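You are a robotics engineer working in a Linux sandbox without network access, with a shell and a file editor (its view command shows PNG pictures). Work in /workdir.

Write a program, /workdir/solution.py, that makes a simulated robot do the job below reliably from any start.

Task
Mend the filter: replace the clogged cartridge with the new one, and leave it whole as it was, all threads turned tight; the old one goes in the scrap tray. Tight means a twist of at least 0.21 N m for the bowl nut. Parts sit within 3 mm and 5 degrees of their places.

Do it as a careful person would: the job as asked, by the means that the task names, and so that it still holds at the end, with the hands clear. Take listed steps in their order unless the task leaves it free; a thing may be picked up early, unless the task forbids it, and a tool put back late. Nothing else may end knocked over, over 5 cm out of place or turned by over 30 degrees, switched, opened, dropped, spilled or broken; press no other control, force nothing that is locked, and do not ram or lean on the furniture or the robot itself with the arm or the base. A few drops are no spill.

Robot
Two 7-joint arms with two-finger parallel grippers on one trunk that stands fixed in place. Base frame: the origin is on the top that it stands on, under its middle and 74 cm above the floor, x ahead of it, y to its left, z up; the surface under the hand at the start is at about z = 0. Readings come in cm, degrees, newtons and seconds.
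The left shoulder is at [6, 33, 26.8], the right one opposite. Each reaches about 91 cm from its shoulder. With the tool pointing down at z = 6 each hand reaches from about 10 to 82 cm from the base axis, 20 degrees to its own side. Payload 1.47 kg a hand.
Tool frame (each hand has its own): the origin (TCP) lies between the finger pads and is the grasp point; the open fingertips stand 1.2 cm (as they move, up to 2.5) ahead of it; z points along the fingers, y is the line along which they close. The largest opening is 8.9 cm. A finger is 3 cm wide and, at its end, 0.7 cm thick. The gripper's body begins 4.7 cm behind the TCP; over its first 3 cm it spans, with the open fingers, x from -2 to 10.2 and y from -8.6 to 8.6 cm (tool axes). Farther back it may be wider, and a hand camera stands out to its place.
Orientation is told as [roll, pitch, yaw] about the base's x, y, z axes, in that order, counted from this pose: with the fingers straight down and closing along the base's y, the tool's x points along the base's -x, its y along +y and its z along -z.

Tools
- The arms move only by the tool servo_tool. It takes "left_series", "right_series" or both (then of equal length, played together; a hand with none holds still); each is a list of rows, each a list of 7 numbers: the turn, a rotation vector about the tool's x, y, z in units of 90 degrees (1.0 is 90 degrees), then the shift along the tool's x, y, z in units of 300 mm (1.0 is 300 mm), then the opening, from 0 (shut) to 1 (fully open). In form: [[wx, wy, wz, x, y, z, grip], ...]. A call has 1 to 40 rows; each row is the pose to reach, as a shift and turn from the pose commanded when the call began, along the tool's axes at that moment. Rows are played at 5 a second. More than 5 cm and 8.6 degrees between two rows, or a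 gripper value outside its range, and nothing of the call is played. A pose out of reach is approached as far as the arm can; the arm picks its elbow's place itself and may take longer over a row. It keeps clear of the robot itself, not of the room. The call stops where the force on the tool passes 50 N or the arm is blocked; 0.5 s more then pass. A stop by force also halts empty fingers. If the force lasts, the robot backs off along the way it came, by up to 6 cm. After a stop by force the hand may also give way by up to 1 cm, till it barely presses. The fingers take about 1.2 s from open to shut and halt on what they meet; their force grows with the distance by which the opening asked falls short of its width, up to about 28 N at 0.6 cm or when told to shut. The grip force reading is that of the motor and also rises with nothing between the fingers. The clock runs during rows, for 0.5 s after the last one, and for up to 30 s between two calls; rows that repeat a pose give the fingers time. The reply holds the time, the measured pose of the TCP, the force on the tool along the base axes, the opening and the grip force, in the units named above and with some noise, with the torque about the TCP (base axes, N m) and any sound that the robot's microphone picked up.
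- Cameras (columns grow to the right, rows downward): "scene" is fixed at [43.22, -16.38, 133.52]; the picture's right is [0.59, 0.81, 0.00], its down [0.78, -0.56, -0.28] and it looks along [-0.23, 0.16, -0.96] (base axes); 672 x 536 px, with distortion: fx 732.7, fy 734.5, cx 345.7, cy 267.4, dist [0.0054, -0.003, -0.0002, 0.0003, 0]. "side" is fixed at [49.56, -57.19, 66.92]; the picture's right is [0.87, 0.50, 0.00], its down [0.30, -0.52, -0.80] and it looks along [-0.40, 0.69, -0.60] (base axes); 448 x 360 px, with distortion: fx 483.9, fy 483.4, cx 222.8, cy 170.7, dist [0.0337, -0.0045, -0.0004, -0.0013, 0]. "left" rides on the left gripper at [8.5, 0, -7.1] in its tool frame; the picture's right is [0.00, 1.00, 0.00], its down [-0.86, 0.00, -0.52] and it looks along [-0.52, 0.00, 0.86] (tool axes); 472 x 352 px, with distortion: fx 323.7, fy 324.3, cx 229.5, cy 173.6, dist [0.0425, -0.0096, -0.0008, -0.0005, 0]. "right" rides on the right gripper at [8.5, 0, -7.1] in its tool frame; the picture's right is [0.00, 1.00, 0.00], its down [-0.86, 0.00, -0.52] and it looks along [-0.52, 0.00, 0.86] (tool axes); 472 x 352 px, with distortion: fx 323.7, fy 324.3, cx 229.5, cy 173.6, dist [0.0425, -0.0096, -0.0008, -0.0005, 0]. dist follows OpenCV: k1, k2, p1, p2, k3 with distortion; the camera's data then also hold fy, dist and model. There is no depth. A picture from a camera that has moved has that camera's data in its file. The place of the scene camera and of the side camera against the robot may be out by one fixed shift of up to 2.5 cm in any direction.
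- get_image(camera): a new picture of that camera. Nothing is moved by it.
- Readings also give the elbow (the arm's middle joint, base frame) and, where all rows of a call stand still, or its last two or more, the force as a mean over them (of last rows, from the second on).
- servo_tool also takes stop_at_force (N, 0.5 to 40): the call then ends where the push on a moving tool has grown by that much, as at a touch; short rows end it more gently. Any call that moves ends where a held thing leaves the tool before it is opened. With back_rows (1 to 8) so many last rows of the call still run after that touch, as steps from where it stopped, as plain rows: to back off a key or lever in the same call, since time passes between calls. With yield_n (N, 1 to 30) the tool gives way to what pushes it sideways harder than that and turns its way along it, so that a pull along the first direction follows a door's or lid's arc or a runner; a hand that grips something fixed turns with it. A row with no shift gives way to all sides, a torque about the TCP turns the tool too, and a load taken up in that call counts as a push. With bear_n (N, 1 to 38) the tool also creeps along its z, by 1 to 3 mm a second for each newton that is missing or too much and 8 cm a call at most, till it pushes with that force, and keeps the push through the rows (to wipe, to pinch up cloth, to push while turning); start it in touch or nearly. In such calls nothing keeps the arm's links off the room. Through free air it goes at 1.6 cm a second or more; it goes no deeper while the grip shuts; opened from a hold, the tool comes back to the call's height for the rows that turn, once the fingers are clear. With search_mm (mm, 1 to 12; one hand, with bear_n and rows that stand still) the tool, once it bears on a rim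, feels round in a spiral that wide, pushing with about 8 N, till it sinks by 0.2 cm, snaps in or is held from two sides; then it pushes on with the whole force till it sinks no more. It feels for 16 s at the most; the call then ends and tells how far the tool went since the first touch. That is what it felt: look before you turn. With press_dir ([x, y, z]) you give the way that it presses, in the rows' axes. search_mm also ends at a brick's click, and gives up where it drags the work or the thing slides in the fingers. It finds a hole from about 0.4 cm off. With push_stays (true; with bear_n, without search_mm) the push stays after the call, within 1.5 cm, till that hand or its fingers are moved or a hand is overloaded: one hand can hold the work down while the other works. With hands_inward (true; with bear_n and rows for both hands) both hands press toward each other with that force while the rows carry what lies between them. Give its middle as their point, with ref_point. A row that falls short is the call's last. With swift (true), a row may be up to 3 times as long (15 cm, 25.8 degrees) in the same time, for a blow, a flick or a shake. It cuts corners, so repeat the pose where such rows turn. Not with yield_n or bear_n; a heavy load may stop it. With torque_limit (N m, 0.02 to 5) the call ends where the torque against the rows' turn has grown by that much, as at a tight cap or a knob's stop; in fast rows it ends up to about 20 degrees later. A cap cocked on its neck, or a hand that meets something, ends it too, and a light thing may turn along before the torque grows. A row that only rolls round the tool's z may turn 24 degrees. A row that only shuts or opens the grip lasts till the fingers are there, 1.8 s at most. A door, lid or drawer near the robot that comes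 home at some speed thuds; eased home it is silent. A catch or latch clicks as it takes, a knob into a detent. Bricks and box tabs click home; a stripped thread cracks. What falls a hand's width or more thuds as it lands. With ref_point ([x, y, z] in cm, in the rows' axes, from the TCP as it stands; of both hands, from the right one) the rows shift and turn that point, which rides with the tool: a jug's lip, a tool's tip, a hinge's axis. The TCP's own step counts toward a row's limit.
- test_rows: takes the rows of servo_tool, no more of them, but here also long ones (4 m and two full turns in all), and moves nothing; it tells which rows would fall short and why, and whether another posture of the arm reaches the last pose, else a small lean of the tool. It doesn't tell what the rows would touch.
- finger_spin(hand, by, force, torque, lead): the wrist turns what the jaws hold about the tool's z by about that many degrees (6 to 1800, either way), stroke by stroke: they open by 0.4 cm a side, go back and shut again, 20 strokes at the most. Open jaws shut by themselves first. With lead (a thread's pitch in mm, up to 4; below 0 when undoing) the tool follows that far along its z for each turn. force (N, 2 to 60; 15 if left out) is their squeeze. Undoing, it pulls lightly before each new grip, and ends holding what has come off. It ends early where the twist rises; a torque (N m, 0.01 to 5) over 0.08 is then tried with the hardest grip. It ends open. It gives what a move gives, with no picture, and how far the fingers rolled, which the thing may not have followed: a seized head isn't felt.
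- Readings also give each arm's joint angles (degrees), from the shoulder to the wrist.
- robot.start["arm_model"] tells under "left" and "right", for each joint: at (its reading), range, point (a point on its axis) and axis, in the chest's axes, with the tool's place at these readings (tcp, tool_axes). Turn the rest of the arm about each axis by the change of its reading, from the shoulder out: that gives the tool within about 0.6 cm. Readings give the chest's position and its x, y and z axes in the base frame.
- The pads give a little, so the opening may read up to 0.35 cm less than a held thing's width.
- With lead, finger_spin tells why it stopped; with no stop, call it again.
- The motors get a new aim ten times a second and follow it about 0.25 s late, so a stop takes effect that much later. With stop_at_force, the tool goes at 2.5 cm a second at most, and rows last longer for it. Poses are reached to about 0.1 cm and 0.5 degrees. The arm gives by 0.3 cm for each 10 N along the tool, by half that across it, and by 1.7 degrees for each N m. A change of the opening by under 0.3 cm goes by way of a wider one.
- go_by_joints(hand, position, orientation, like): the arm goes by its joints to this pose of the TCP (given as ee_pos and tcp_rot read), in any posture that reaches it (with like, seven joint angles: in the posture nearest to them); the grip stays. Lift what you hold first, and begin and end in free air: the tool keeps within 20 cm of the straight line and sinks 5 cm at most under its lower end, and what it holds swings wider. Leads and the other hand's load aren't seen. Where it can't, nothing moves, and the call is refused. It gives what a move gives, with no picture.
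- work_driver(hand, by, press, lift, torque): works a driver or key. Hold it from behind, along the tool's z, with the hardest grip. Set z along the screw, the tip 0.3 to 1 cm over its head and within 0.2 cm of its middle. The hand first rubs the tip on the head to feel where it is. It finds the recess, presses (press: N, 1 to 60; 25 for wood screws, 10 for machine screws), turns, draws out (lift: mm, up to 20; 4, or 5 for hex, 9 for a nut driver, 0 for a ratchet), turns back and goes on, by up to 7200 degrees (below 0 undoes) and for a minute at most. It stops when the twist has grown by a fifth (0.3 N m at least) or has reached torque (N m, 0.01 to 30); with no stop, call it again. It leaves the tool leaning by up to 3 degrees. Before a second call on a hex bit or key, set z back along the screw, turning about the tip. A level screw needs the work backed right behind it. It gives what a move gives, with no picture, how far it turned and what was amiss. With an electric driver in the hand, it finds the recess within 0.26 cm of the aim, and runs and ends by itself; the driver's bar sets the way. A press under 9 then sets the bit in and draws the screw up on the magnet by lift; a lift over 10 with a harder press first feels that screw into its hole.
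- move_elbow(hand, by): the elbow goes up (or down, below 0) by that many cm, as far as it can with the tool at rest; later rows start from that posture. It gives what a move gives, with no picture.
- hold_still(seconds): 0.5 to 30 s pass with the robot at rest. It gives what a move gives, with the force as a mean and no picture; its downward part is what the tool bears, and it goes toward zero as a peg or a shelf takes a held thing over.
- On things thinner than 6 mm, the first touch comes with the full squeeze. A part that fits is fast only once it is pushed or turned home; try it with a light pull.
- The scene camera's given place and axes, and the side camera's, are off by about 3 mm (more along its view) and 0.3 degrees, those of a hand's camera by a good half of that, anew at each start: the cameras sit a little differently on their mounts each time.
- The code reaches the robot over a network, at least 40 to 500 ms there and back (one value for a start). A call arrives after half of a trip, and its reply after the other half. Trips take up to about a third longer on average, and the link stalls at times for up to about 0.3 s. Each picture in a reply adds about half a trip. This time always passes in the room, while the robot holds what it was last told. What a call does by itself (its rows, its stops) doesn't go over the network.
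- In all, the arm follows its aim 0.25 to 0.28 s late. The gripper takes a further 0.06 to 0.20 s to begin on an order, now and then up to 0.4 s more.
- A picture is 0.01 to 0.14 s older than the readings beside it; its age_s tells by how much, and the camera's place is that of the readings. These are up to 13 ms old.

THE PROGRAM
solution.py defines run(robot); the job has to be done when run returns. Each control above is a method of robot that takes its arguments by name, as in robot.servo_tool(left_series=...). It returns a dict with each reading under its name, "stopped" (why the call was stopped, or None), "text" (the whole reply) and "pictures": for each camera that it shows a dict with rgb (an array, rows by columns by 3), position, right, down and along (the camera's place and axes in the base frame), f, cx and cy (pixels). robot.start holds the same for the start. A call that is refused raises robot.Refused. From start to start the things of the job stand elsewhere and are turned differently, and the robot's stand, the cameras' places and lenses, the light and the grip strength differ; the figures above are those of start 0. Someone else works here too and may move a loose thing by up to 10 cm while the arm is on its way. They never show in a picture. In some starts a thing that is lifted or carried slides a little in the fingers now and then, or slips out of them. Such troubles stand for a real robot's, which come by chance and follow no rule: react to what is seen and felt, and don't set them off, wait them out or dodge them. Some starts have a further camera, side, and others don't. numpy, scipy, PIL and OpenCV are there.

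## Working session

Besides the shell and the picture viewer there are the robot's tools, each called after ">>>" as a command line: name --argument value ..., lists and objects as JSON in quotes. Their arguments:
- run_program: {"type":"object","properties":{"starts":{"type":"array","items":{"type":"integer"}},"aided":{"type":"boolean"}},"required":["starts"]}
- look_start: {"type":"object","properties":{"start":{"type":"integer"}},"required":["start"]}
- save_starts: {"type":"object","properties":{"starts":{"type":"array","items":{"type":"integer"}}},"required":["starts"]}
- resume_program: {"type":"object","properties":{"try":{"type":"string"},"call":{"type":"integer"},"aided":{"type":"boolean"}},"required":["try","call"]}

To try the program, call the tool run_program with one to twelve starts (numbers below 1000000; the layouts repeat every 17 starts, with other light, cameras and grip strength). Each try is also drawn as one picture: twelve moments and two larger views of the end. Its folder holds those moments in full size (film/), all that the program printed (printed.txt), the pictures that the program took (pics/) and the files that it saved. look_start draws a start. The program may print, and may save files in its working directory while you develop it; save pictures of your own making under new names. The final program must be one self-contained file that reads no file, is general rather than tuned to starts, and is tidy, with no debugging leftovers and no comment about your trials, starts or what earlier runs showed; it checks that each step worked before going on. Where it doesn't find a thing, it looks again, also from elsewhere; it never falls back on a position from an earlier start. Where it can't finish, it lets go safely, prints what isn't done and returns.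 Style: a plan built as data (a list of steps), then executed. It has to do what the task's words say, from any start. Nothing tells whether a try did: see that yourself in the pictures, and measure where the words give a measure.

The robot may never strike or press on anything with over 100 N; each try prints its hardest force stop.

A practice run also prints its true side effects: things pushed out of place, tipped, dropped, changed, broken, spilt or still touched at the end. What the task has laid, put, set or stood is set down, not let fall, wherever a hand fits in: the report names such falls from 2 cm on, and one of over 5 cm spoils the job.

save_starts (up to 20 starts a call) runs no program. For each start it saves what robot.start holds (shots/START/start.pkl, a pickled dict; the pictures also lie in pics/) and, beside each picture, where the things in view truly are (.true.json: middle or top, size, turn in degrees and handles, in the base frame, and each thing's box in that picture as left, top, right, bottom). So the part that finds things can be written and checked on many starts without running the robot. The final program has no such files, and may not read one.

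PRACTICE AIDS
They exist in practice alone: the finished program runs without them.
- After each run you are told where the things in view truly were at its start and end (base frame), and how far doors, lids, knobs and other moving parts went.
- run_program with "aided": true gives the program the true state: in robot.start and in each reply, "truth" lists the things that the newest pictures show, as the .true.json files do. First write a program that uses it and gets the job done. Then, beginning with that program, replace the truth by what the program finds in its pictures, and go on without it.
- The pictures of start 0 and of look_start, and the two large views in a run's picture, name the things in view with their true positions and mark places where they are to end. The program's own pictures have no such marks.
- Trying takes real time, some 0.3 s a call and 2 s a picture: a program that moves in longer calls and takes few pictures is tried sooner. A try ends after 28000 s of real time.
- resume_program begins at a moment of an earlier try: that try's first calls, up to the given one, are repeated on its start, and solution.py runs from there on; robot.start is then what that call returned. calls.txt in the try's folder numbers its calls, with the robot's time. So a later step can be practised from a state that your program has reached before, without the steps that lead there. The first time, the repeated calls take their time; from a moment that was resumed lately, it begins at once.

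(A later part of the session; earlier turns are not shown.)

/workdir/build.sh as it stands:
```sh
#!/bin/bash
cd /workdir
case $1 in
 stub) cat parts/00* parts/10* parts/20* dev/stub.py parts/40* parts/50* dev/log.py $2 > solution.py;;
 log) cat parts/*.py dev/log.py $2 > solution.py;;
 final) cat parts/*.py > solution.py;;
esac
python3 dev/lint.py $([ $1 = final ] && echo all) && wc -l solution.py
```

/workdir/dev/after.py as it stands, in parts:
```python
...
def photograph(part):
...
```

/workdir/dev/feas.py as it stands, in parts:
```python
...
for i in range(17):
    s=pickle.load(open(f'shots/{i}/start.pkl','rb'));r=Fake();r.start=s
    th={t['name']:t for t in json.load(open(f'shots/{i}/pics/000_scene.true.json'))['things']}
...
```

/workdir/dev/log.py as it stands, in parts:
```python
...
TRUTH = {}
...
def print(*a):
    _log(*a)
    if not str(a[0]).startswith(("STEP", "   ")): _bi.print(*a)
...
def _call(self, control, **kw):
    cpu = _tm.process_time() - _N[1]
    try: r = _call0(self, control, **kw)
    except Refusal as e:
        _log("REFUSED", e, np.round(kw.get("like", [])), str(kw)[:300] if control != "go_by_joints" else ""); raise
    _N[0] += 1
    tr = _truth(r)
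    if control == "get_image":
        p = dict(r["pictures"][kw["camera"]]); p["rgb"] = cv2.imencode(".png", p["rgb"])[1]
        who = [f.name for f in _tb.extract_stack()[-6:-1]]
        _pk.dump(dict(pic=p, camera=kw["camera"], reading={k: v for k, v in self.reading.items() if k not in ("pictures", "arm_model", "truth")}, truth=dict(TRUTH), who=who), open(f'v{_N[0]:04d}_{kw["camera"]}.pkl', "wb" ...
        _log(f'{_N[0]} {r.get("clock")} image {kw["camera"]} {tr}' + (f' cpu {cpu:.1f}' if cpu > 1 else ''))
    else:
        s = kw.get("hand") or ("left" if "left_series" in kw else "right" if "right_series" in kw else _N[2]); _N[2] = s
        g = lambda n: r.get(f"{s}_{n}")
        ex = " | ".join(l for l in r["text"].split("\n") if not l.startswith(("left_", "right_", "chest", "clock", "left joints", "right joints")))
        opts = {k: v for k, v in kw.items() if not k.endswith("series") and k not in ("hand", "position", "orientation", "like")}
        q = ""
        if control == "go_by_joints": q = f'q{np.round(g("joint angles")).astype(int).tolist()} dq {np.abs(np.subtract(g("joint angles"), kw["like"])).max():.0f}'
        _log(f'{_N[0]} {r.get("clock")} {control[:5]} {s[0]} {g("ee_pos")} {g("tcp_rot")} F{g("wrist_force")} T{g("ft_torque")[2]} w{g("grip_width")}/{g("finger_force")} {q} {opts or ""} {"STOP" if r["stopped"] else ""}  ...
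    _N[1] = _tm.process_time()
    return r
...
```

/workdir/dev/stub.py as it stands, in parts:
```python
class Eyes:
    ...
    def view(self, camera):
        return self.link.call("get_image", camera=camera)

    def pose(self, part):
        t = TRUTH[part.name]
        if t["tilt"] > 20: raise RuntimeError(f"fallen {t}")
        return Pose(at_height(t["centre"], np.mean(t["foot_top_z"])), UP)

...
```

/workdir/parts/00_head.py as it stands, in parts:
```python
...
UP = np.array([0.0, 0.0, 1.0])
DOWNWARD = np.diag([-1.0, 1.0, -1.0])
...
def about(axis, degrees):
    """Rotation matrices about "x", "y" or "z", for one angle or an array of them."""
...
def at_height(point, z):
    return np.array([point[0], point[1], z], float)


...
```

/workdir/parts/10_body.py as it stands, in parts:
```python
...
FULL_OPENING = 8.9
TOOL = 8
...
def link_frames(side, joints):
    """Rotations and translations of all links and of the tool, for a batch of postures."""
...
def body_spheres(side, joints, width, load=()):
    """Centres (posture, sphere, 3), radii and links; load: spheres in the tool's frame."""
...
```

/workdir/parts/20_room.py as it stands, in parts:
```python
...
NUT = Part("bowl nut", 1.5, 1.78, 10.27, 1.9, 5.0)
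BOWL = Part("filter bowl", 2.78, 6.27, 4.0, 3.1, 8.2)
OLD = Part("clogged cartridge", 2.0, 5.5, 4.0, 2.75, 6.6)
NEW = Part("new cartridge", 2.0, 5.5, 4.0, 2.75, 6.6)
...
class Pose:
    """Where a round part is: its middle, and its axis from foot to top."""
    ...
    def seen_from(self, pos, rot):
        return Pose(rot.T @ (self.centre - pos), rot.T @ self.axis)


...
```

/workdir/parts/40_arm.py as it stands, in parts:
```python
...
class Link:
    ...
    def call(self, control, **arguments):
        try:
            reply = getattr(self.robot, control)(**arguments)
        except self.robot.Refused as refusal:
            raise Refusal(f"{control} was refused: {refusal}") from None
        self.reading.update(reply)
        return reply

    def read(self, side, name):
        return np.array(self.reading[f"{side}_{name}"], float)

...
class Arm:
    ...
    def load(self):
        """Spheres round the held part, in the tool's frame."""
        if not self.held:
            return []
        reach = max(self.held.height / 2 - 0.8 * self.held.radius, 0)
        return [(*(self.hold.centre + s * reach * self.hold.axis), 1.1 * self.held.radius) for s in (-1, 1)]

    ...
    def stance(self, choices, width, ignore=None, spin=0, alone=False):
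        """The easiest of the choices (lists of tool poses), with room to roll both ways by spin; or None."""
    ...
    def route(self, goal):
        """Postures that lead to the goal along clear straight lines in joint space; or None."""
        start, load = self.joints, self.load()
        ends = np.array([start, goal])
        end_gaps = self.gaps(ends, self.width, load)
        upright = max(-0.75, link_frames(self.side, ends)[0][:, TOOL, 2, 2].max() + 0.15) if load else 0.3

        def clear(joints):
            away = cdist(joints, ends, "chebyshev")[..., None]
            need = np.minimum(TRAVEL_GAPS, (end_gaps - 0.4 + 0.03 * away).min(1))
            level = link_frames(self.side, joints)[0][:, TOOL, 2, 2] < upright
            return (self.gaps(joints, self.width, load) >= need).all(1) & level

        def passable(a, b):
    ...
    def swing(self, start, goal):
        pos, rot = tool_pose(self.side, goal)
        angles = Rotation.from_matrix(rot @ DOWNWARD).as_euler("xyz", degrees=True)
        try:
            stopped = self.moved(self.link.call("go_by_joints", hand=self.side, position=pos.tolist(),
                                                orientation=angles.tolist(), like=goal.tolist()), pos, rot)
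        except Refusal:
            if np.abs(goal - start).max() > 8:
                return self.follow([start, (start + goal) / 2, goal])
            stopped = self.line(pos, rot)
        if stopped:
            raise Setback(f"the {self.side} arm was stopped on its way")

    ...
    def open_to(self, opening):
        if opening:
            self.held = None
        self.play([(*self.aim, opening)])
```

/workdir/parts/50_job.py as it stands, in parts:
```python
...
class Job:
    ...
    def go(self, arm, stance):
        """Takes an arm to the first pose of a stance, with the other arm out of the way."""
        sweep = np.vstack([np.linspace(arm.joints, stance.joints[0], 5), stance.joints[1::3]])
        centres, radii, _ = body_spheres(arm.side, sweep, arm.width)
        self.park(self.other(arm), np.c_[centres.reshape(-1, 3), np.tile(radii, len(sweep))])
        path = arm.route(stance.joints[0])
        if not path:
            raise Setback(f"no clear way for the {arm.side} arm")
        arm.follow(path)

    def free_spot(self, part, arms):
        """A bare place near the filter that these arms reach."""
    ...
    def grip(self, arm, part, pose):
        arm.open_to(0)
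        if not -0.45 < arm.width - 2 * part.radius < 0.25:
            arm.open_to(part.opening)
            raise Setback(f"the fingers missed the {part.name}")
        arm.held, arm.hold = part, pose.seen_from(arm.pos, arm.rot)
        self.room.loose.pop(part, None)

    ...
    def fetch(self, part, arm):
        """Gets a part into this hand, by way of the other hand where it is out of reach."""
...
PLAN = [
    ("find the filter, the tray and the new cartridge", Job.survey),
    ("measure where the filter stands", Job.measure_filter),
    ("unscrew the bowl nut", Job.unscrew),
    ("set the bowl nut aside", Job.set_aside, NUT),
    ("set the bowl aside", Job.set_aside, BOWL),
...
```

>>> run_program --starts '[0,2,3,4,5,7,8,9,10,12]' --aided true

```text
start 0: the program ran to its end; ended at 527 s after 403 calls; force stops 0; side effects: none; picture: runs/019_start0/film.png
truly, at the start (base frame, cm): new cartridge middle [10.3, 20.6, 2.8], turned -147.0 degrees; filter bowl middle [16.0, 5.0, 7.2], turned 90.0 degrees; bowl nut middle [16.0, 5.0, 11.2], turned 90.0 degrees; clogged cartridge middle [16.0, 5.0, 6.8], turned 90.0 degrees; scrap top [15.0, -17.0, 0.4], turned 90.0 degrees; scrap tray middle [15.0, -17.0, 1.8], turned 90.0 degrees
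truly, at the end (base frame, cm): new cartridge middle [16.1, 5.0, 6.8], turned 94.0 degrees; filter bowl middle [16.0, 4.9, 7.2], turned 90.0 degrees; bowl nut middle [16.0, 5.0, 11.2], turned 124.0 degrees; clogged cartridge middle [15.0, -17.1, 3.2], turned 90.0 degrees; scrap top [15.0, -17.0, 0.4], turned 90.0 degrees
DONE

start 2: the program ran to its end; ended at 588 s after 386 calls; force stops 0; side effects: vf nut is still touched; picture: runs/019_start2/film.png
truly, at the start (base frame, cm): new cartridge middle [22.2, 27.6, 2.8], turned 173.0 degrees; filter bowl middle [16.0, 15.0, 7.2], turned 90.0 degrees; bowl nut middle [16.0, 15.0, 11.2], turned 90.0 degrees; clogged cartridge middle [16.0, 15.0, 6.8], turned 90.0 degrees; scrap top [15.0, -7.0, 0.4], turned 90.0 degrees
truly, at the end (base frame, cm): new cartridge middle [16.0, 15.1, 6.8], turned -172.0 degrees; filter bowl middle [16.0, 15.0, 7.2], turned 92.0 degrees; bowl nut middle [16.0, 15.0, 11.2], turned 92.0 degrees; clogged cartridge middle [15.0, -7.0, 3.2], turned 30.0 degrees; scrap top [15.0, -7.0, 0.4], turned 90.0 degrees; scrap tray middle [15.0, -7.0, 1.8], turned 90.0 degrees; vacuum filter leaflet middle [-23.0, 19.3, 13.3], turned 85.0 degrees
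SETBACK turn the bowl nut tight the twist did not rise
CRASH Setback('the twist did not rise')

start 3: the program ran to its end; ended at 21 s after 18 calls; force stops 0; side effects: none; picture: runs/019_start3/film.png
truly, at the start (base frame, cm): new cartridge middle [37.0, -37.6, 2.8], turned -125.0 degrees; filter bowl middle [19.0, -25.0, 7.2], turned -90.0 degrees; bowl nut middle [19.0, -25.0, 11.2], turned -90.0 degrees; clogged cartridge middle [19.0, -25.0, 6.8], turned -90.0 degrees; scrap top [20.0, -3.0, 0.4], turned -90.0 degrees; vacuum filter leaflet middle [57.5, -21.6, 13.3], turned -79.0 degrees; scrap tray middle [20.0, -3.0, 1.8], turned -90.0 degrees
truly, at the end (base frame, cm): new cartridge middle [37.0, -37.6, 2.8], turned -125.0 degrees; filter bowl middle [19.0, -25.0, 7.2], turned -90.0 degrees; bowl nut middle [19.0, -25.0, 11.2], turned -90.0 degrees; clogged cartridge middle [19.0, -25.0, 6.8], turned -90.0 degrees; scrap top [20.0, -3.0, 0.4], turned -90.0 degrees; scrap tray middle [20.0, -3.0, 1.8], turned -90.0 degrees; vacuum filter leaflet middle [57.5, -21.6, 13.3], turned -79.0 degrees
SETBACK measure where the filter stands the left arm fell short
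CRASH Setback('the left arm fell short')

start 4: the program ran to its end; ended at 358 s after 221 calls; force stops 0; side effects: vf new is still touched; picture: runs/019_start4/film.png
truly, at the start (base frame, cm): new cartridge middle [20.5, -46.8, 2.8], turned -43.0 degrees; filter bowl middle [24.0, -30.0, 7.2], turned -90.0 degrees; bowl nut middle [24.0, -30.0, 11.2], turned -90.0 degrees; clogged cartridge middle [24.0, -30.0, 6.8], turned -90.0 degrees; scrap top [25.0, -8.0, 0.4], turned -90.0 degrees; vacuum filter leaflet middle [51.0, -42.7, 13.3], turned -79.0 degrees; scrap tray middle [25.0, -8.0, 1.8], turned -90.0 degrees
truly, at the end (base frame, cm): new cartridge middle [20.5, -47.0, 7.8], turned -43.0 degrees; filter bowl middle [9.9, -15.9, 3.2], turned -90.0 degrees; bowl nut middle [42.0, -12.0, 0.9], turned 26.0 degrees; clogged cartridge middle [25.0, -8.0, 3.2], turned -90.0 degrees; scrap top [25.0, -8.0, 0.4], turned -90.0 degrees; vacuum filter leaflet middle [51.0, -42.7, 13.3], turned -79.0 degrees; scrap tray middle [25.0, -8.0, 1.8], turned -90.0 degrees
SETBACK fit the new cartridge no clear way for the right arm
CRASH Setback('no clear way for the right arm')

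start 5: the program ran to its end; ended at 603 s after 421 calls; force stops 0; side effects: none; picture: runs/019_start5/film.png
truly, at the start (base frame, cm): new cartridge middle [44.2, 18.0, 2.8], turned -141.0 degrees; filter bowl middle [45.0, 11.0, 7.2], turned 180.0 degrees; bowl nut middle [45.0, 11.0, 11.2], turned 180.0 degrees; clogged cartridge middle [45.0, 11.0, 6.8], turned 180.0 degrees; scrap top [67.0, 10.0, 0.4], turned 180.0 degrees; vacuum filter leaflet middle [56.5, -16.7, 13.3], turned 164.0 degrees
truly, at the end (base frame, cm): new cartridge middle [45.0, 11.0, 6.8], turned -141.0 degrees; filter bowl middle [45.0, 11.0, 7.2], turned 180.0 degrees; bowl nut middle [45.0, 11.0, 11.2], turned 110.0 degrees; clogged cartridge middle [67.0, 9.9, 3.2], turned -165.0 degrees; scrap top [67.0, 10.0, 0.4], turned 180.0 degrees
DONE

start 7: the program ran to its end; ended at 330 s after 198 calls; force stops 0; side effects: none; picture: runs/019_start7/film.png
truly, at the start (base frame, cm): new cartridge middle [23.3, 31.6, 2.8], turned -26.0 degrees; filter bowl middle [31.1, 25.5, 7.2], turned -135.0 degrees; bowl nut middle [31.1, 25.5, 11.2], turned -135.0 degrees; clogged cartridge middle [31.1, 25.5, 6.8], turned -135.0 degrees; scrap top [47.4, 40.3, 0.4], turned -135.0 degrees; scrap tray middle [47.4, 40.3, 1.8], turned -135.0 degrees; vacuum filter leaflet middle [62.3, 12.7, 13.3], turned -119.0 degrees
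truly, at the end (base frame, cm): new cartridge middle [23.3, 31.6, 2.8], turned -26.0 degrees; filter bowl middle [42.4, 19.9, 3.2], turned -138.0 degrees; bowl nut middle [33.9, 11.3, 0.9], turned -75.0 degrees; clogged cartridge middle [19.4, 6.3, 2.0], turned 154.0 degrees; scrap top [47.4, 40.3, 0.4], turned -135.0 degrees; vacuum filter leaflet middle [62.3, 12.7, 13.3], turned -119.0 degrees; scrap tray middle [47.4, 40.3, 1.8], turned -135.0 degrees
SETBACK put the clogged cartridge in the scrap tray something is in the way of the clogged cartridge
CRASH Setback('something is in the way of the clogged cartridge')

start 8: the program ran to its end; ended at 622 s after 399 calls; force stops 0; side effects: none; picture: runs/019_start8/film.png
truly, at the start (base frame, cm): new cartridge middle [18.1, -51.7, 2.8], turned -111.0 degrees; filter bowl middle [24.0, -30.0, 7.2], turned -90.0 degrees; bowl nut middle [24.0, -30.0, 11.2], turned -90.0 degrees; clogged cartridge middle [24.0, -30.0, 6.8], turned -90.0 degrees; scrap top [25.0, -8.0, 0.4], turned -90.0 degrees; vacuum filter leaflet middle [60.7, -41.3, 13.3], turned -109.0 degrees; scrap tray middle [25.0, -8.0, 1.8], turned -90.0 degrees
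truly, at the end (base frame, cm): new cartridge middle [24.0, -29.9, 6.8], turned -67.0 degrees; filter bowl middle [24.1, -29.9, 7.2], turned -89.0 degrees; bowl nut middle [24.0, -30.0, 11.2], turned -109.0 degrees; clogged cartridge middle [25.0, -8.1, 3.2], turned -90.0 degrees; scrap top [25.0, -8.0, 0.4], turned -90.0 degrees; vacuum filter leaflet middle [60.7, -41.3, 13.3], turned -109.0 degrees
DONE

start 9: the program ran to its end; ended at 427 s after 297 calls; force stops 0; side effects: vf nut is still touched; picture: runs/019_start9/film.png
truly, at the start (base frame, cm): new cartridge middle [24.7, 25.8, 2.8], turned 0.0 degrees; filter bowl middle [16.0, 20.0, 7.2], turned 90.0 degrees; bowl nut middle [16.0, 20.0, 11.2], turned 90.0 degrees; clogged cartridge middle [16.0, 20.0, 6.8], turned 90.0 degrees; scrap top [15.0, -2.0, 0.4], turned 90.0 degrees; scrap tray middle [15.0, -2.0, 1.8], turned 90.0 degrees
truly, at the end (base frame, cm): new cartridge middle [16.0, 20.0, 6.8], turned 0.0 degrees; filter bowl middle [15.9, 20.0, 7.2], turned 90.0 degrees; bowl nut middle [16.1, 19.9, 15.0], turned -167.0 degrees; clogged cartridge middle [15.1, -2.0, 3.2], turned 15.0 degrees; scrap top [15.0, -2.0, 0.4], turned 90.0 degrees; scrap tray middle [15.0, -2.0, 1.8], turned 90.0 degrees; vacuum filter leaflet middle [-14.0, 29.5, 13.3], turned 101.0 degrees
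SETBACK set the bowl nut on its thread the bowl nut did not go home
CRASH Setback('the bowl nut did not go home')

start 10: the program ran to its end; ended at 362 s after 289 calls; force stops 0; side effects: vf nut is still touched; picture: runs/019_start10/film.png
truly, at the start (base frame, cm): new cartridge middle [32.9, 4.0, 2.8], turned 108.0 degrees; filter bowl middle [45.0, 11.0, 7.2], turned 180.0 degrees; bowl nut middle [45.0, 11.0, 11.2], turned 180.0 degrees; clogged cartridge middle [45.0, 11.0, 6.8], turned 180.0 degrees; scrap top [67.0, 10.0, 0.4], turned 180.0 degrees; vacuum filter leaflet middle [57.0, -13.0, 13.3], turned -173.0 degrees; scrap tray middle [67.0, 10.0, 1.8], turned 180.0 degrees
truly, at the end (base frame, cm): new cartridge middle [45.1, 11.0, 6.8], turned 138.0 degrees; filter bowl middle [45.0, 10.9, 7.2], turned -180.0 degrees; bowl nut middle [45.1, 10.9, 15.0], turned 175.0 degrees; clogged cartridge middle [67.0, 10.0, 3.2], turned -165.0 degrees; scrap top [67.0, 10.0, 0.4], turned 180.0 degrees; scrap tray middle [67.0, 10.0, 1.8], turned 180.0 degrees; vacuum filter leaflet middle [57.0, -13.0, 13.3], turned -173.0 degrees
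SETBACK set the bowl nut on its thread the bowl nut did not go home
CRASH Setback('the bowl nut did not go home')

start 12: the program ran to its end; ended at 686 s after 405 calls; force stops 0; side effects: none; picture: runs/019_start12/film.png
truly, at the start (base frame, cm): new cartridge middle [2.0, -17.4, 2.8], turned -26.0 degrees; filter bowl middle [9.0, -5.0, 7.2], turned -90.0 degrees; bowl nut middle [9.0, -5.0, 11.2], turned -90.0 degrees; clogged cartridge middle [9.0, -5.0, 6.8], turned -90.0 degrees; scrap top [10.0, 17.0, 0.4], turned -90.0 degrees; vacuum filter leaflet middle [40.9, -9.6, 13.3], turned -107.0 degrees; torch middle [53.0, -62.5, 2.2], turned -35.0 degrees
truly, at the end (base frame, cm): new cartridge middle [9.0, -5.1, 6.8], turned 42.0 degrees; filter bowl middle [8.9, -5.0, 7.2], turned -90.0 degrees; bowl nut middle [9.0, -5.0, 11.2], turned -74.0 degrees; clogged cartridge middle [10.0, 17.0, 3.2], turned 15.0 degrees; scrap top [10.0, 17.0, 0.4], turned -90.0 degrees; vacuum filter leaflet middle [40.9, -9.6, 13.3], turned -107.0 degrees; scrap tray middle [10.0, 17.0, 1.8], turned -90.0 degrees
DONE
```

```bash
cd /workdir; cat > lg.sh <<'E'
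#!/bin/bash
# lg.sh run start : compact log
grep -vE '^\s+(File|~|\^|raise|self\.|action|try|return|arm\.|if )|^Traceback|^$' runs/$1_start$2/log.txt | sed -E "s/stopped in row ([0-9]+) \((left|right) hand\): the (force|torque)[^;]*;[^|]*(measured one|tool got|is now[a-z ]*)?/row\1 /; s/\{'stop_at_force': ([0-9.]+)\}/sf\1/; s/, /,/g; s/ +/ /g"
E
chmod +x lg.sh; for s in 2 3 7 9 10; do echo == $s; ./lg.sh 019 $s | tail -$([ $s = 2 ] && echo 36 || echo 17) | cut -c1-230; done
```

```text
== 2
354 531.0 servo r [15.94,14.99,13.12] [0.0,0.1,5.4] F[1.2,-0.2,0.0] T0.0 w2.95/27.9 
355 534.3 servo r [16.05,15.03,13.06] [0.0,0.2,-145.2] F[0.9,3.5,0.4] T0.03 w2.95/28.2 {'torque_limit': 0.12} bowl n[16.0,15.0,11.2] y-95 t0
356 535.7 servo r [16.02,14.93,13.08] [0.0,0.2,-144.8] F[0.2,0.4,1.0] T-0.01 w5.02/0.0 
357 537.8 servo r [15.99,14.97,13.09] [0.0,0.1,5.6] F[0.3,0.0,-0.1] T-0.01 w5.02/0.1 
358 538.8 servo r [16.0,14.95,13.08] [0.0,0.1,5.3] F[-1.0,-0.3,-0.1] T-0.01 w5.02/0.1 sf8 
359 539.7 servo r [16.03,15.04,13.07] [0.0,0.1,5.3] F[-0.2,0.0,0.0] T-0.01 w5.02/0.0 
360 540.7 servo r [16.02,15.04,13.07] [0.0,0.1,5.3] F[-0.1,-0.7,0.3] T0.01 w5.02/0.1 
361 542.2 servo r [16.01,14.99,13.07] [-0.1,0.1,5.3] F[-0.1,-2.9,1.1] T-0.01 w2.95/28.1 
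362 545.6 servo r [16.02,14.99,13.03] [-0.1,0.0,-132.4] F[0.2,-0.5,1.3] T-0.05 w2.94/28.2 {'torque_limit': 0.12} STOP row13 
363 547.0 servo r [16.02,15.0,13.03] [-0.1,0.0,-132.4] F[0.2,0.2,-0.8] T-0.01 w5.05/0.1 
364 548.9 servo r [16.05,15.0,13.08] [0.2,0.0,-12.3] F[-0.3,-0.2,0.8] T0.0 w5.05/0.0 
365 549.9 servo r [16.03,15.0,13.08] [0.2,0.0,-12.6] F[0.0,-0.2,0.5] T0.04 w5.05/0.2 sf8 
366 551.4 servo r [16.03,14.99,13.08] [0.2,0.0,-12.6] F[0.0,-0.2,-0.5] T0.02 w2.98/27.4 
367 553.2 servo r [16.03,14.99,13.08] [0.2,0.0,-15.1] F[0.9,-0.3,0.5] T0.01 w2.93/27.7 bowl n[16.0,15.0,11.2] y124 t0
368 554.9 servo r [16.03,14.99,13.08] [0.2,0.0,-18.4] F[0.8,3.0,-0.2] T0.11 w2.93/27.9 bowl n[16.0,15.0,11.2] y121 t0
369 556.7 servo r [16.03,14.99,13.08] [0.2,0.0,-21.4] F[0.6,1.4,-1.3] T0.1 w2.93/27.8 bowl n[16.0,15.0,11.2] y118 t0
370 558.4 servo r [16.03,15.0,13.08] [0.2,0.0,-24.3] F[0.3,0.1,0.0] T0.13 w2.93/28.4 bowl n[16.0,15.0,11.2] y115 t0
371 560.2 servo r [16.03,15.0,13.08] [0.1,0.0,-27.3] F[0.0,-0.6,1.3] T0.12 w2.93/27.4 bowl n[16.0,15.0,11.2] y112 t0
372 561.9 servo r [16.03,15.0,13.08] [0.1,-0.1,-30.2] F[-0.5,-0.6,1.4] T0.19 w2.93/28.3 bowl n[16.0,15.0,11.2] y109 t0
373 563.7 servo r [16.03,15.0,13.08] [0.1,-0.1,-33.0] F[0.8,2.9,-0.4] T0.15 w2.93/28.0 bowl n[16.0,15.0,11.2] y106 t0
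374 565.4 servo r [16.03,15.0,13.08] [0.0,-0.1,-35.9] F[1.7,2.5,0.5] T0.14 w2.93/27.6 bowl n[16.0,15.0,11.2] y103 t0
375 567.2 servo r [16.03,15.0,13.07] [0.0,-0.1,-38.9] F[1.5,0.5,1.0] T0.17 w2.96/28.1 bowl n[16.0,15.0,11.2] y101 t0
376 568.9 servo r [16.03,15.01,13.07] [0.0,-0.1,-42.0] F[0.3,-1.4,0.4] T0.16 w2.96/27.3 bowl n[16.0,15.0,11.2] y98 t0
377 570.7 servo r [16.04,15.0,13.07] [0.1,-0.1,-44.8] F[1.4,1.9,-0.4] T0.22 w2.96/27.8 bowl n[16.0,15.0,11.2] y95 t0
378 572.4 servo r [16.07,14.96,13.07] [0.0,-0.1,-47.9] F[0.2,-1.7,0.2] T0.25 w2.96/27.9 
379 574.2 servo r [16.03,15.0,13.06] [0.0,-0.2,-50.9] F[-0.6,1.1,0.5] T0.29 w2.96/27.6 bowl n[16.0,15.0,11.2] y94 t0
380 575.9 servo r [16.02,15.01,13.05] [0.0,-0.2,-53.9] F[0.3,0.7,-0.6] T0.27 w3.01/27.9 
381 577.7 servo r [16.02,15.02,13.03] [0.0,-0.2,-57.1] F[-0.6,0.8,-0.1] T0.28 w3.01/28.0 bowl n[16.0,15.0,11.2] y93 t0
382 579.4 servo r [16.02,15.02,13.0] [0.0,-0.2,-60.0] F[0.5,0.7,-0.3] T0.23 w3.01/28.0 
383 581.9 servo r [16.0,15.0,12.96] [0.0,-0.2,-63.1] F[1.0,0.3,-2.0] T0.31 w2.96/27.3 
384 584.5 servo r [16.0,14.99,12.94] [0.0,-0.2,-66.2] F[0.9,3.1,-2.3] T0.04 w2.96/27.6 
385 586.2 servo r [16.01,14.98,12.94] [-0.1,-0.3,-69.3] F[0.4,1.7,-3.8] T0.28 w2.96/28.3 
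386 588.0 servo r [16.0,14.99,12.95] [0.1,0.0,-72.0] F[1.8,1.0,-2.4] T0.09 w2.88/27.8 bowl n[16.0,15.0,11.2] y92 t0
SETBACK turn the bowl nut tight the twist did not rise
<run_path>.Setback: the twist did not rise
CRASH Setback('the twist did not rise')
== 3
5 4.8 go_by r [42.15,-33.93,45.86] [-0.3,-0.2,70.4] F[-0.2,0.5,0.2] T-0.01 w8.9/0.0 q[-10,-18,6,96,2,101,106] dq 1 
6 6.0 go_by r [40.94,-23.63,48.1] [0.1,0.4,105.2] F[0.4,-0.5,0.2] T-0.02 w8.9/0.1 q[13,-15,2,90,0,105,90] dq 2 
7 8.5 go_by l [30.56,-16.67,24.21] [3.1,1.5,75.1] F[-0.2,0.0,0.1] T-0.01 w8.89/0.0 q[67,17,-6,93,5,71,-45] dq 2 
8 10.9 go_by l [19.04,-25.01,16.99] [0.1,0.1,150.4] F[0.5,0.4,1.1] T-0.02 w8.89/0.0 q[92,28,-19,91,10,63,42] dq 4 
9 None image left 
10 14.1 servo l [17.61,-23.56,15.07] [0.0,0.0,-135.0] F[-0.2,0.4,-0.3] T0.03 w8.89/0.1 
11 None image left 
12 15.4 servo l [20.4,-26.32,15.04] [-0.1,0.0,-135.2] F[-0.8,-0.9,0.3] T0.02 w8.89/0.1 
13 None image left 
14 18.6 servo l [19.99,-23.25,14.93] [0.0,0.1,149.9] F[0.2,-0.2,0.3] T0.03 w8.89/0.1 
15 None image left 
16 19.9 servo l [17.96,-26.68,15.1] [0.0,0.1,150.0] F[0.1,0.2,0.0] T0.0 w8.89/0.1 
17 None image left 
18 21.0 servo l [18.22,-26.63,15.1] [0.0,0.1,142.5] F[0.4,0.1,0.5] T-0.05 w8.89/0.1 left hand out of reach,approached as far as the arm can: row 2 (row 2: the arm would meet the other arm; short by 0.2 cm and 4.0 degrees) 
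SETBACK measure where the filter stands the left arm fell short
<run_path>.Setback: the left arm fell short
CRASH Setback('the left arm fell short')
== 7
187 307.9 servo r [31.16,25.51,14.39] [0.0,0.0,-14.9] F[-0.1,-0.1,-0.4] T0.02 w6.58/0.1 
188 311.0 servo r [31.15,25.6,9.59] [0.0,0.0,-14.9] F[0.1,-0.6,0.3] T0.0 w6.58/0.1 sf6 
189 313.5 servo r [31.15,25.57,9.59] [-0.2,0.0,-14.9] F[-0.2,-1.3,-0.7] T-0.02 w4.01/27.0 clogge[31.1,25.6,6.8] y-135 t0
190 318.6 servo r [31.02,25.48,19.69] [-0.2,0.0,-14.9] F[0.6,-0.6,-0.6] T0.04 w4.01/27.5 sf15 clogge[31.0,25.5,16.9] y-135 t0
191 None image right 
 HOLD clogged cartridge [0.02 0.02 2.84] was [ 0.03 -0.07 2.84] 0
192 321.1 go_by r [27.2,21.26,17.94] [0.0,-0.2,-22.4] F[0.3,-0.5,-0.3] T-0.04 w4.01/26.9 q[71,24,-2,94,1,63,-89] dq 0 clogge[27.2,21.3,15.1] y-142 t0
193 322.7 go_by r [23.2,15.6,15.48] [0.2,-0.1,-29.9] F[-0.5,-1.2,0.4] T0.0 w4.01/27.1 q[72,13,-2,113,0,54,-80] dq 1 clogge[23.2,15.6,12.7] y-150 t0
194 324.3 go_by r [21.14,9.88,12.51] [0.1,-0.1,-29.8] F[0.7,0.2,0.2] T-0.02 w4.01/27.1 q[72,5,-1,129,0,46,-80] dq 4 clogge[21.1,9.9,9.7] y-150 t0
195 None image right 
 HOLD clogged cartridge [ 0.05 -0.01 2.81] was [ 0.03 -0.07 2.84] 0
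196 None image scene clogge[21.2,9.9,9.7] y-150 t0
197 None image side 
198 329.4 servo r [21.11,9.86,7.93] [0.0,-0.1,-29.8] F[-0.2,0.0,-0.5] T-0.01 w0.0/20.9 sf4 STOP stopped in row 11 (right hand): the held thing left the tool; the commanded pose is now the measured one clogge[19.4,6.3,2.0] y154 t90
SETBACK put the clogged cartridge in the scrap tray something is in the way of the clogged cartridge
<run_path>.Setback: something is in the way of the clogged cartridge
CRASH Setback('something is in the way of the clogged cartridge')
== 9
286 415.0 go_by r [19.78,18.6,17.08] [1.2,0.3,-166.9] F[0.6,1.0,0.6] T0.0 w2.98/27.7 q[92,17,-19,106,5,59,58] dq 3 head pan,tilt: [12.3,62.1] bowl n[19.8,18.6,15.2] y-174 t1
287 416.1 go_by r [15.98,19.99,16.93] [0.2,0.0,-159.9] F[0.6,0.7,0.1] T-0.03 w2.98/27.8 q[109,19,-33,106,12,59,51] dq 4 head pan,tilt: [12.3,62.1] bowl n[16.0,20.0,15.0] y-167 t0
288 None image right 
 HOLD bowl nut [ 0.02 -0.01 1.98] was [-0.01 -0.03 1.92] 0
289 417.9 servo r [16.09,19.97,14.9] [0.2,0.0,-159.9] F[-0.4,0.4,0.4] T-0.01 w2.98/28.4 sf8 head pan,tilt: [12.3,62.1] bowl n[16.1,20.0,13.0] y-167 t0
290 418.8 servo r [15.98,19.95,15.04] [0.2,0.0,-159.8] F[-0.2,-0.9,-0.1] T0.05 w2.98/28.1 head pan,tilt: [12.3,62.1] bowl n[16.0,20.0,13.1] y-167 t0
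291 419.7 servo r [15.97,20.05,14.93] [0.2,0.0,-159.9] F[-0.7,0.4,0.2] T0.0 w2.98/27.2 head pan,tilt: [12.3,62.1] bowl n[16.0,20.1,13.0] y-167 t0
292 420.6 servo r [16.0,19.93,14.91] [0.2,0.0,-159.9] F[0.8,0.5,-0.4] T-0.01 w2.98/27.6 head pan,tilt: [12.3,62.1] bowl n[16.0,19.9,13.0] y-167 t0
293 421.5 servo r [16.11,19.95,15.0] [0.2,0.0,-159.9] F[0.2,-0.1,-0.6] T-0.01 w2.98/27.7 head pan,tilt: [12.3,62.1] bowl n[16.1,20.0,13.1] y-167 t0
294 None image right 
 HOLD bowl nut [ 0.01 -0.06 1.9 ] was [-0.01 -0.03 1.92] 0
295 422.7 servo r [15.96,19.96,14.9] [0.2,0.0,-159.8] F[-0.2,0.0,-0.5] T0.0 w2.98/28.0 sf4 head pan,tilt: [12.3,62.1] bowl n[16.0,20.0,12.9] y-167 t0
296 424.8 servo r [16.01,20.04,14.35] [0.2,-0.1,-159.8] F[-0.2,-1.0,0.0] T0.02 w2.98/28.2 sf3 STOP head pan,tilt: [12.3,62.1] | row7 
297 426.7 servo r [16.07,19.91,16.94] [0.2,0.0,-159.8] F[0.5,0.4,0.3] T-0.04 w2.98/27.7 sf15 head pan,tilt: [12.3,62.1] bowl n[16.1,19.9,15.0] y-167 t0
SETBACK set the bowl nut on its thread the bowl nut did not go home
<run_path>.Setback: the bowl nut did not go home
CRASH Setback('the bowl nut did not go home')
== 10
279 350.5 servo l [45.04,24.96,2.73] [0.2,-0.1,-135.2] F[-0.3,0.0,-0.9] T0.02 w2.88/27.8 bowl n[45.0,24.9,0.9] y-90 t0
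280 352.1 servo l [45.0,24.9,7.79] [0.2,-0.1,-135.2] F[0.3,-0.3,0.2] T-0.01 w2.88/27.4 bowl n[45.0,24.9,5.9] y-90 t0
281 None image left 
 HOLD bowl nut [ 0. -0.01 1.89] was [ 0. -0.06 1.83] 0
282 354.4 go_by l [49.65,17.6,14.12] [-5.5,7.4,154.4] F[-0.2,0.6,-0.9] T0.02 w2.88/27.9 q[104,6,-84,134,2,38,-6] dq 2 bowl n[49.9,17.7,12.3] y-160 t10
283 355.7 go_by l [45.0,10.96,17.01] [0.1,0.1,130.0] F[-0.6,-0.1,0.2] T0.01 w2.88/27.6 q[119,10,-92,127,12,54,-30] dq 0 bowl n[45.0,11.0,15.1] y175 t0
284 None image left bowl n[44.9,11.0,15.1] y175 t0
 HOLD bowl nut [-0.1 0.05 1.91] was [ 0. -0.06 1.83] 0
285 357.2 servo l [45.06,10.94,14.93] [0.1,0.0,130.0] F[-0.2,0.1,0.2] T-0.01 w2.88/27.5 sf8 bowl n[45.0,11.0,13.1] y175 t0
286 None image left 
 HOLD bowl nut [-0.08 0. 1.83] was [-0.1 0.05 1.91] 0
287 358.2 servo l [45.07,10.95,14.96] [0.1,0.0,130.0] F[-1.0,0.3,-1.2] T-0.04 w2.88/27.7 sf4 
288 360.4 servo l [45.1,10.96,14.28] [0.1,0.0,130.0] F[-0.4,-0.2,-0.1] T0.03 w2.88/27.5 sf3 STOP row8 
289 362.2 servo l [45.14,10.9,16.87] [0.1,0.0,130.1] F[0.5,0.6,0.4] T-0.01 w2.88/27.6 sf15 bowl n[45.1,10.9,15.0] y175 t0
SETBACK set the bowl nut on its thread the bowl nut did not go home
<run_path>.Setback: the bowl nut did not go home
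CRASH Setback('the bowl nut did not go home')
```

```bash
cd /workdir && grep -o "head pan, tilt: [^]]*]" runs/019_start*/log.txt | sort | uniq -c; python3 - <<'E'
import pickle
for i in (9,26,12,16):
    s=pickle.load(open(f'shots/{i}/start.pkl','rb'));print(i,[k for k in s if not k.startswith(('left','right'))],list(s['pictures']),s['pictures']['scene']['position'],s['pictures']['scene']['f'])
p='/workdir/parts/50_job.py';s=open(p).read()
s=s.replace("arm.held, arm.hold = part, pose.seen_from(arm.pos, arm.rot)","arm.held, arm.hold, arm.span = part, pose.seen_from(arm.pos, arm.rot), arm.width")
s=s.replace("stance.joints[1::3]])\n        centres, radii, _ = body_spheres(arm.side, sweep, arm.width)","stance.joints[1:]])\n        centres, radii, _ = body_spheres(arm.side, sweep, FULL_OPENING)")
open(p,'w').write(s)
p='/workdir/parts/40_arm.py';s=open(p).read()
s=s.replace("upright = max(-0.75, link_frames(self.side, ends)[0][:, TOOL, 2, 2].max() + 0.15) if load else 0.3","upright = max(0.0, link_frames(self.side, ends)[0][:, TOOL, 2, 2].max() + 0.15)")
open(p,'w').write(s)
E
cat > dev/drop.py <<'E'
def drop_all(job):
    rng = np.random.default_rng(int(job.eyes.overhead[2] * 100) + int(job.link.reading["clock"] * 10))
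    for part in (BOWL, NUT, NEW, OLD):
        try:
            job.eyes.pose = lambda p: Pose(at_height(TRUTH[p.name]["centre"], np.mean(TRUTH[p.name]["foot_top_z"])), UP)
            arm = job.fitter; job.fetch(part, arm)
            spot = job.free_spot(part, [arm]); tilt = rng.choice([25, 60, 115, 115])
            st = arm.stance([[(at_height(spot, 10), about("z", y) @ about("y", s * tilt) @ DOWNWARD)] for y in range(0, 360, 20) for s in (-1, 1)], arm.width + 2, part, 0, True)
            if not st: st = arm.stance([[(at_height(spot, 12), about("z", y) @ about("y", 50) @ DOWNWARD)] for y in range(0, 360, 20)], arm.width + 2, part, 0, True)
            job.go(arm, st); job.eyes.view(arm.side); arm.open_to(8.9); job.link.call("hold_still", seconds=2); job.eyes.view(arm.side)
            photograph(part); t = TRUTH[part.name]
            print("DROP", part.name, tilt, "moved", round(norm(t["centre"][:2] - spot[:2]), 1), "tilt", t["tilt"])
            job.room.loose[part] = Pose(np.array(t["centre"]), UP)
        except Setback as e:
            print("SETBACK", part.name, e)
            for a in job.arms:
                if a.held: a.open_to(8.9)
            try: photograph(part)
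            except Setback: pass
PLAN[6:] = [("drop", drop_all)]
E
cat dev/after.py dev/drop.py > /tmp/x.py; ./build.sh stub /tmp/x.py
```

```text
    241 runs/019_start9/log.txt:head pan, tilt: [12.3, 62.1]
9 ['stopped', 'text', 'clock', 'chest position', 'chest axes', 'head pan, tilt', 'pictures', 'arm_model'] ['scene', 'right', 'left', 'side'] [-8.59  1.62 76.71] 337.7
26 ['stopped', 'text', 'clock', 'chest position', 'chest axes', 'head pan, tilt', 'pictures', 'arm_model'] ['scene', 'right', 'left', 'side'] [-10.01   2.9   76.  ] 330.7
12 ['stopped', 'text', 'clock', 'chest position', 'chest axes', 'pictures', 'arm_model'] ['scene', 'right', 'left', 'side'] [ -8.31   4.99 105.87] 505.6
16 ['stopped', 'text', 'clock', 'chest position', 'chest axes', 'pictures', 'arm_model'] ['scene', 'right', 'left', 'side'] [-4.7  -7.19 96.86] 702.6
1045 solution.py
```

>>> run_program --starts '[22,23,24,27,30,32,35,36]' --aided true

```text
start 22: the program ran to its end; ended at 504 s after 428 calls; force stops 0; side effects: none; picture: runs/020_start22/film.png
truly, at the start (base frame, cm): new cartridge middle [44.2, 18.0, 2.8], turned -141.0 degrees; filter bowl middle [45.0, 11.0, 7.2], turned -180.0 degrees; bowl nut middle [45.0, 11.0, 11.2], turned -180.0 degrees; clogged cartridge middle [45.0, 11.0, 6.8], turned 180.0 degrees; scrap top [67.0, 10.0, 0.4], turned 180.0 degrees; vacuum filter leaflet middle [56.6, -16.7, 13.3], turned 164.0 degrees
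truly, at the end (base frame, cm): new cartridge middle [36.9, 31.4, 2.0], turned 166.0 degrees; filter bowl middle [53.6, 29.2, 2.8], turned -146.0 degrees; bowl nut middle [21.9, 26.7, 0.9], turned -107.0 degrees; clogged cartridge middle [25.6, 16.1, 2.8], turned -176.0 degrees; scrap top [67.0, 10.0, 0.4], turned 180.0 degrees
DROP filter bowl 115 moved 2.3 tilt 90
DROP bowl nut 25 moved 10.7 tilt 180
DROP new cartridge 115 moved 8.4 tilt 90
DROP clogged cartridge 25 moved 1.8 tilt 0
DONE

start 23: the program ran to its end; ended at 648 s after 496 calls; force stops 0; side effects: none; picture: runs/020_start23/film.png
truly, at the start (base frame, cm): new cartridge middle [27.2, 23.1, 2.8], turned 2.0 degrees; filter bowl middle [45.0, 11.0, 7.2], turned -180.0 degrees; bowl nut middle [45.0, 11.0, 11.2], turned -180.0 degrees; clogged cartridge middle [45.0, 11.0, 6.8], turned 180.0 degrees; scrap top [67.0, 10.0, 0.4], turned 180.0 degrees; vacuum filter leaflet middle [36.9, -11.7, 13.3], turned 177.0 degrees; scrap tray middle [67.0, 10.0, 1.8], turned 180.0 degrees
truly, at the end (base frame, cm): new cartridge middle [38.8, 31.6, 2.0], turned 7.0 degrees; filter bowl middle [27.9, 12.5, 2.8], turned 58.0 degrees; bowl nut middle [46.7, 27.5, 0.9], turned -149.0 degrees; clogged cartridge middle [37.8, 22.5, 2.8], turned -167.0 degrees; scrap top [67.0, 10.0, 0.4], turned 180.0 degrees; vacuum filter leaflet middle [36.9, -11.7, 13.3], turned 177.0 degrees
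DROP filter bowl 115 moved 1.7 tilt 90
DROP bowl nut 115 moved 3.0 tilt 0
DROP new cartridge 115 moved 9.4 tilt 90
DROP clogged cartridge 25 moved 1.7 tilt 0
DONE

start 24: the program ran to its end; ended at 718 s after 532 calls; force stops 0; side effects: none; picture: runs/020_start24/film.png
truly, at the start (base frame, cm): new cartridge middle [23.3, 31.6, 2.8], turned -26.0 degrees; filter bowl middle [31.1, 25.5, 7.2], turned -135.0 degrees; bowl nut middle [31.1, 25.5, 11.2], turned -135.0 degrees; clogged cartridge middle [31.1, 25.5, 6.8], turned -135.0 degrees; scrap top [47.4, 40.3, 0.4], turned -135.0 degrees; scrap tray middle [47.4, 40.3, 1.8], turned -135.0 degrees; vacuum filter leaflet middle [62.3, 12.7, 13.3], turned -119.0 degrees
truly, at the end (base frame, cm): new cartridge middle [11.4, 24.4, 1.9], turned 179.0 degrees; filter bowl middle [43.0, 21.2, 2.8], turned 150.0 degrees; bowl nut middle [31.7, 10.9, 0.9], turned 19.0 degrees; clogged cartridge middle [15.7, 20.5, 2.0], turned 5.0 degrees; scrap top [47.4, 40.3, 0.4], turned -135.0 degrees
DROP filter bowl 60 moved 1.5 tilt 90
DROP bowl nut 60 moved 2.3 tilt 180
DROP new cartridge 115 moved 8.9 tilt 90
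DROP clogged cartridge 115 moved 10.0 tilt 90
DONE

start 27: the program ran to its end; ended at 673 s after 444 calls; force stops 0; side effects: vf old was dropped, not set down; picture: runs/020_start27/film.png
truly, at the start (base frame, cm): new cartridge middle [32.9, 4.0, 2.8], turned 108.0 degrees; filter bowl middle [45.0, 11.0, 7.2], turned 180.0 degrees; bowl nut middle [45.0, 11.0, 11.2], turned 180.0 degrees; clogged cartridge middle [45.0, 11.0, 6.8], turned 180.0 degrees; scrap top [67.0, 10.0, 0.4], turned 180.0 degrees; vacuum filter leaflet middle [56.8, -13.4, 13.3], turned -173.0 degrees
truly, at the end (base frame, cm): new cartridge middle [56.2, 21.9, 2.8], turned -110.0 degrees; filter bowl middle [26.8, 23.8, 3.2], turned 145.0 degrees; bowl nut middle [40.9, 26.4, 0.9], turned -145.0 degrees; clogged cartridge middle [29.1, 4.3, 2.0], turned -109.0 degrees; scrap top [67.0, 10.0, 0.4], turned 180.0 degrees
DROP filter bowl 25 moved 6.3 tilt 0
DROP bowl nut 115 moved 4.3 tilt 180
DROP new cartridge 60 moved 4.5 tilt 0
DROP clogged cartridge 115 moved 2.2 tilt 90
DONE

start 30: the program ran to its end; ended at 530 s after 430 calls; force stops 0; side effects: none; picture: runs/020_start30/film.png
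truly, at the start (base frame, cm): new cartridge middle [30.0, 24.1, 2.8], turned 134.0 degrees; filter bowl middle [16.0, 10.0, 7.2], turned 90.0 degrees; bowl nut middle [16.0, 10.0, 11.2], turned 90.0 degrees; clogged cartridge middle [16.0, 10.0, 6.8], turned 90.0 degrees; scrap top [15.0, -12.0, 0.4], turned 90.0 degrees
truly, at the end (base frame, cm): new cartridge middle [34.2, 15.1, 2.0], turned -44.0 degrees; filter bowl middle [17.3, 29.9, 2.8], turned 128.0 degrees; bowl nut middle [25.9, 1.2, 0.9], turned 0.0 degrees; clogged cartridge middle [34.4, 34.2, 2.0], turned 168.0 degrees; scrap top [15.0, -12.0, 0.4], turned 90.0 degrees
SETBACK filter bowl the right arm fell short
DROP bowl nut 115 moved 3.5 tilt 180
DROP new cartridge 115 moved 6.8 tilt 90
DROP clogged cartridge 115 moved 9.3 tilt 90
DONE

start 32: the program ran to its end; ended at 286 s after 210 calls; force stops 0; side effects: none; picture: runs/020_start32/film.png
truly, at the start (base frame, cm): new cartridge middle [35.8, 20.6, 2.8], turned 31.0 degrees; filter bowl middle [45.0, 11.0, 7.2], turned 180.0 degrees; bowl nut middle [45.0, 11.0, 11.2], turned 180.0 degrees; clogged cartridge middle [45.0, 11.0, 6.8], turned 180.0 degrees; scrap top [67.0, 10.0, 0.4], turned 180.0 degrees; vacuum filter leaflet middle [40.2, -13.9, 13.3], turned 176.0 degrees; scrap tray middle [67.0, 10.0, 1.8], turned 180.0 degrees
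truly, at the end (base frame, cm): new cartridge middle [35.8, 20.6, 2.8], turned 31.0 degrees; filter bowl middle [9.0, 2.6, 2.8], turned -170.0 degrees; bowl nut middle [49.1, 24.9, 0.9], turned -97.0 degrees; clogged cartridge middle [45.0, 11.0, 6.8], turned 180.0 degrees; scrap top [67.0, 10.0, 0.4], turned 180.0 degrees; vacuum filter leaflet middle [40.2, -13.9, 13.3], turned 176.0 degrees
SETBACK set the bowl aside the filter bowl slipped out of the fingers
FELL {'name': 'filter bowl', 'centre': [9.0, 2.6, 2.8], 'size': [5.6, 5.5, 6.3], 'yaw': -170.0, 'tilt': 90, 'foot_top_z': [-1.1, 6.7]}
CRASH RuntimeError("fallen {'name': 'filter bowl', 'centre': [9.0, 2.6, 2.8], 'size': [5.6, 5.5, 6.3], 'yaw': -170.0, 'tilt': 90, 'foot_top_z': [-1.1, 6.7]}")

start 35: the program ran to its end; ended at 569 s after 462 calls; force stops 0; side effects: none; picture: runs/020_start35/film.png
truly, at the start (base frame, cm): new cartridge middle [20.5, 7.3, 2.8], turned 99.0 degrees; filter bowl middle [45.0, 11.0, 7.2], turned 180.0 degrees; bowl nut middle [45.0, 11.0, 11.2], turned 180.0 degrees; clogged cartridge middle [45.0, 11.0, 6.8], turned 180.0 degrees; scrap top [67.0, 10.0, 0.4], turned 180.0 degrees; vacuum filter leaflet middle [57.3, -23.8, 13.3], turned -170.0 degrees; scrap tray middle [67.0, 10.0, 1.8], turned 180.0 degrees
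truly, at the end (base frame, cm): new cartridge middle [28.0, -9.9, 2.0], turned -122.0 degrees; filter bowl middle [49.3, 3.2, 2.8], turned -120.0 degrees; bowl nut middle [42.4, 25.0, 0.9], turned -177.0 degrees; clogged cartridge middle [37.5, -1.8, 2.0], turned -109.0 degrees; scrap top [67.0, 10.0, 0.4], turned 180.0 degrees
DROP filter bowl 115 moved 7.5 tilt 90
DROP bowl nut 115 moved 2.6 tilt 180
DROP new cartridge 115 moved 12.7 tilt 90
DROP clogged cartridge 60 moved 0.9 tilt 90
DONE

start 36: the program ran to its end; ended at 571 s after 409 calls; force stops 0; side effects: none; picture: runs/020_start36/film.png
truly, at the start (base frame, cm): new cartridge middle [22.2, 27.6, 2.8], turned 173.0 degrees; filter bowl middle [16.0, 15.0, 7.2], turned 90.0 degrees; bowl nut middle [16.0, 15.0, 11.2], turned 90.0 degrees; clogged cartridge middle [16.0, 15.0, 6.8], turned 90.0 degrees; scrap top [15.0, -7.0, 0.4], turned 90.0 degrees; scrap tray middle [15.0, -7.0, 1.8], turned 90.0 degrees
truly, at the end (base frame, cm): new cartridge middle [28.1, 33.1, 2.0], turned 179.0 degrees; filter bowl middle [3.4, 21.0, 3.2], turned 109.0 degrees; bowl nut middle [24.6, 15.3, 0.9], turned 154.0 degrees; clogged cartridge middle [33.7, 7.6, 2.8], turned -23.0 degrees; scrap top [15.0, -7.0, 0.4], turned 90.0 degrees; scrap tray middle [15.0, -7.0, 1.8], turned 90.0 degrees
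SETBACK filter bowl the filter bowl slipped out of the fingers
DROP bowl nut 115 moved 5.4 tilt 0
DROP new cartridge 25 moved 6.1 tilt 90
DROP clogged cartridge 115 moved 3.1 tilt 0
DONE
```

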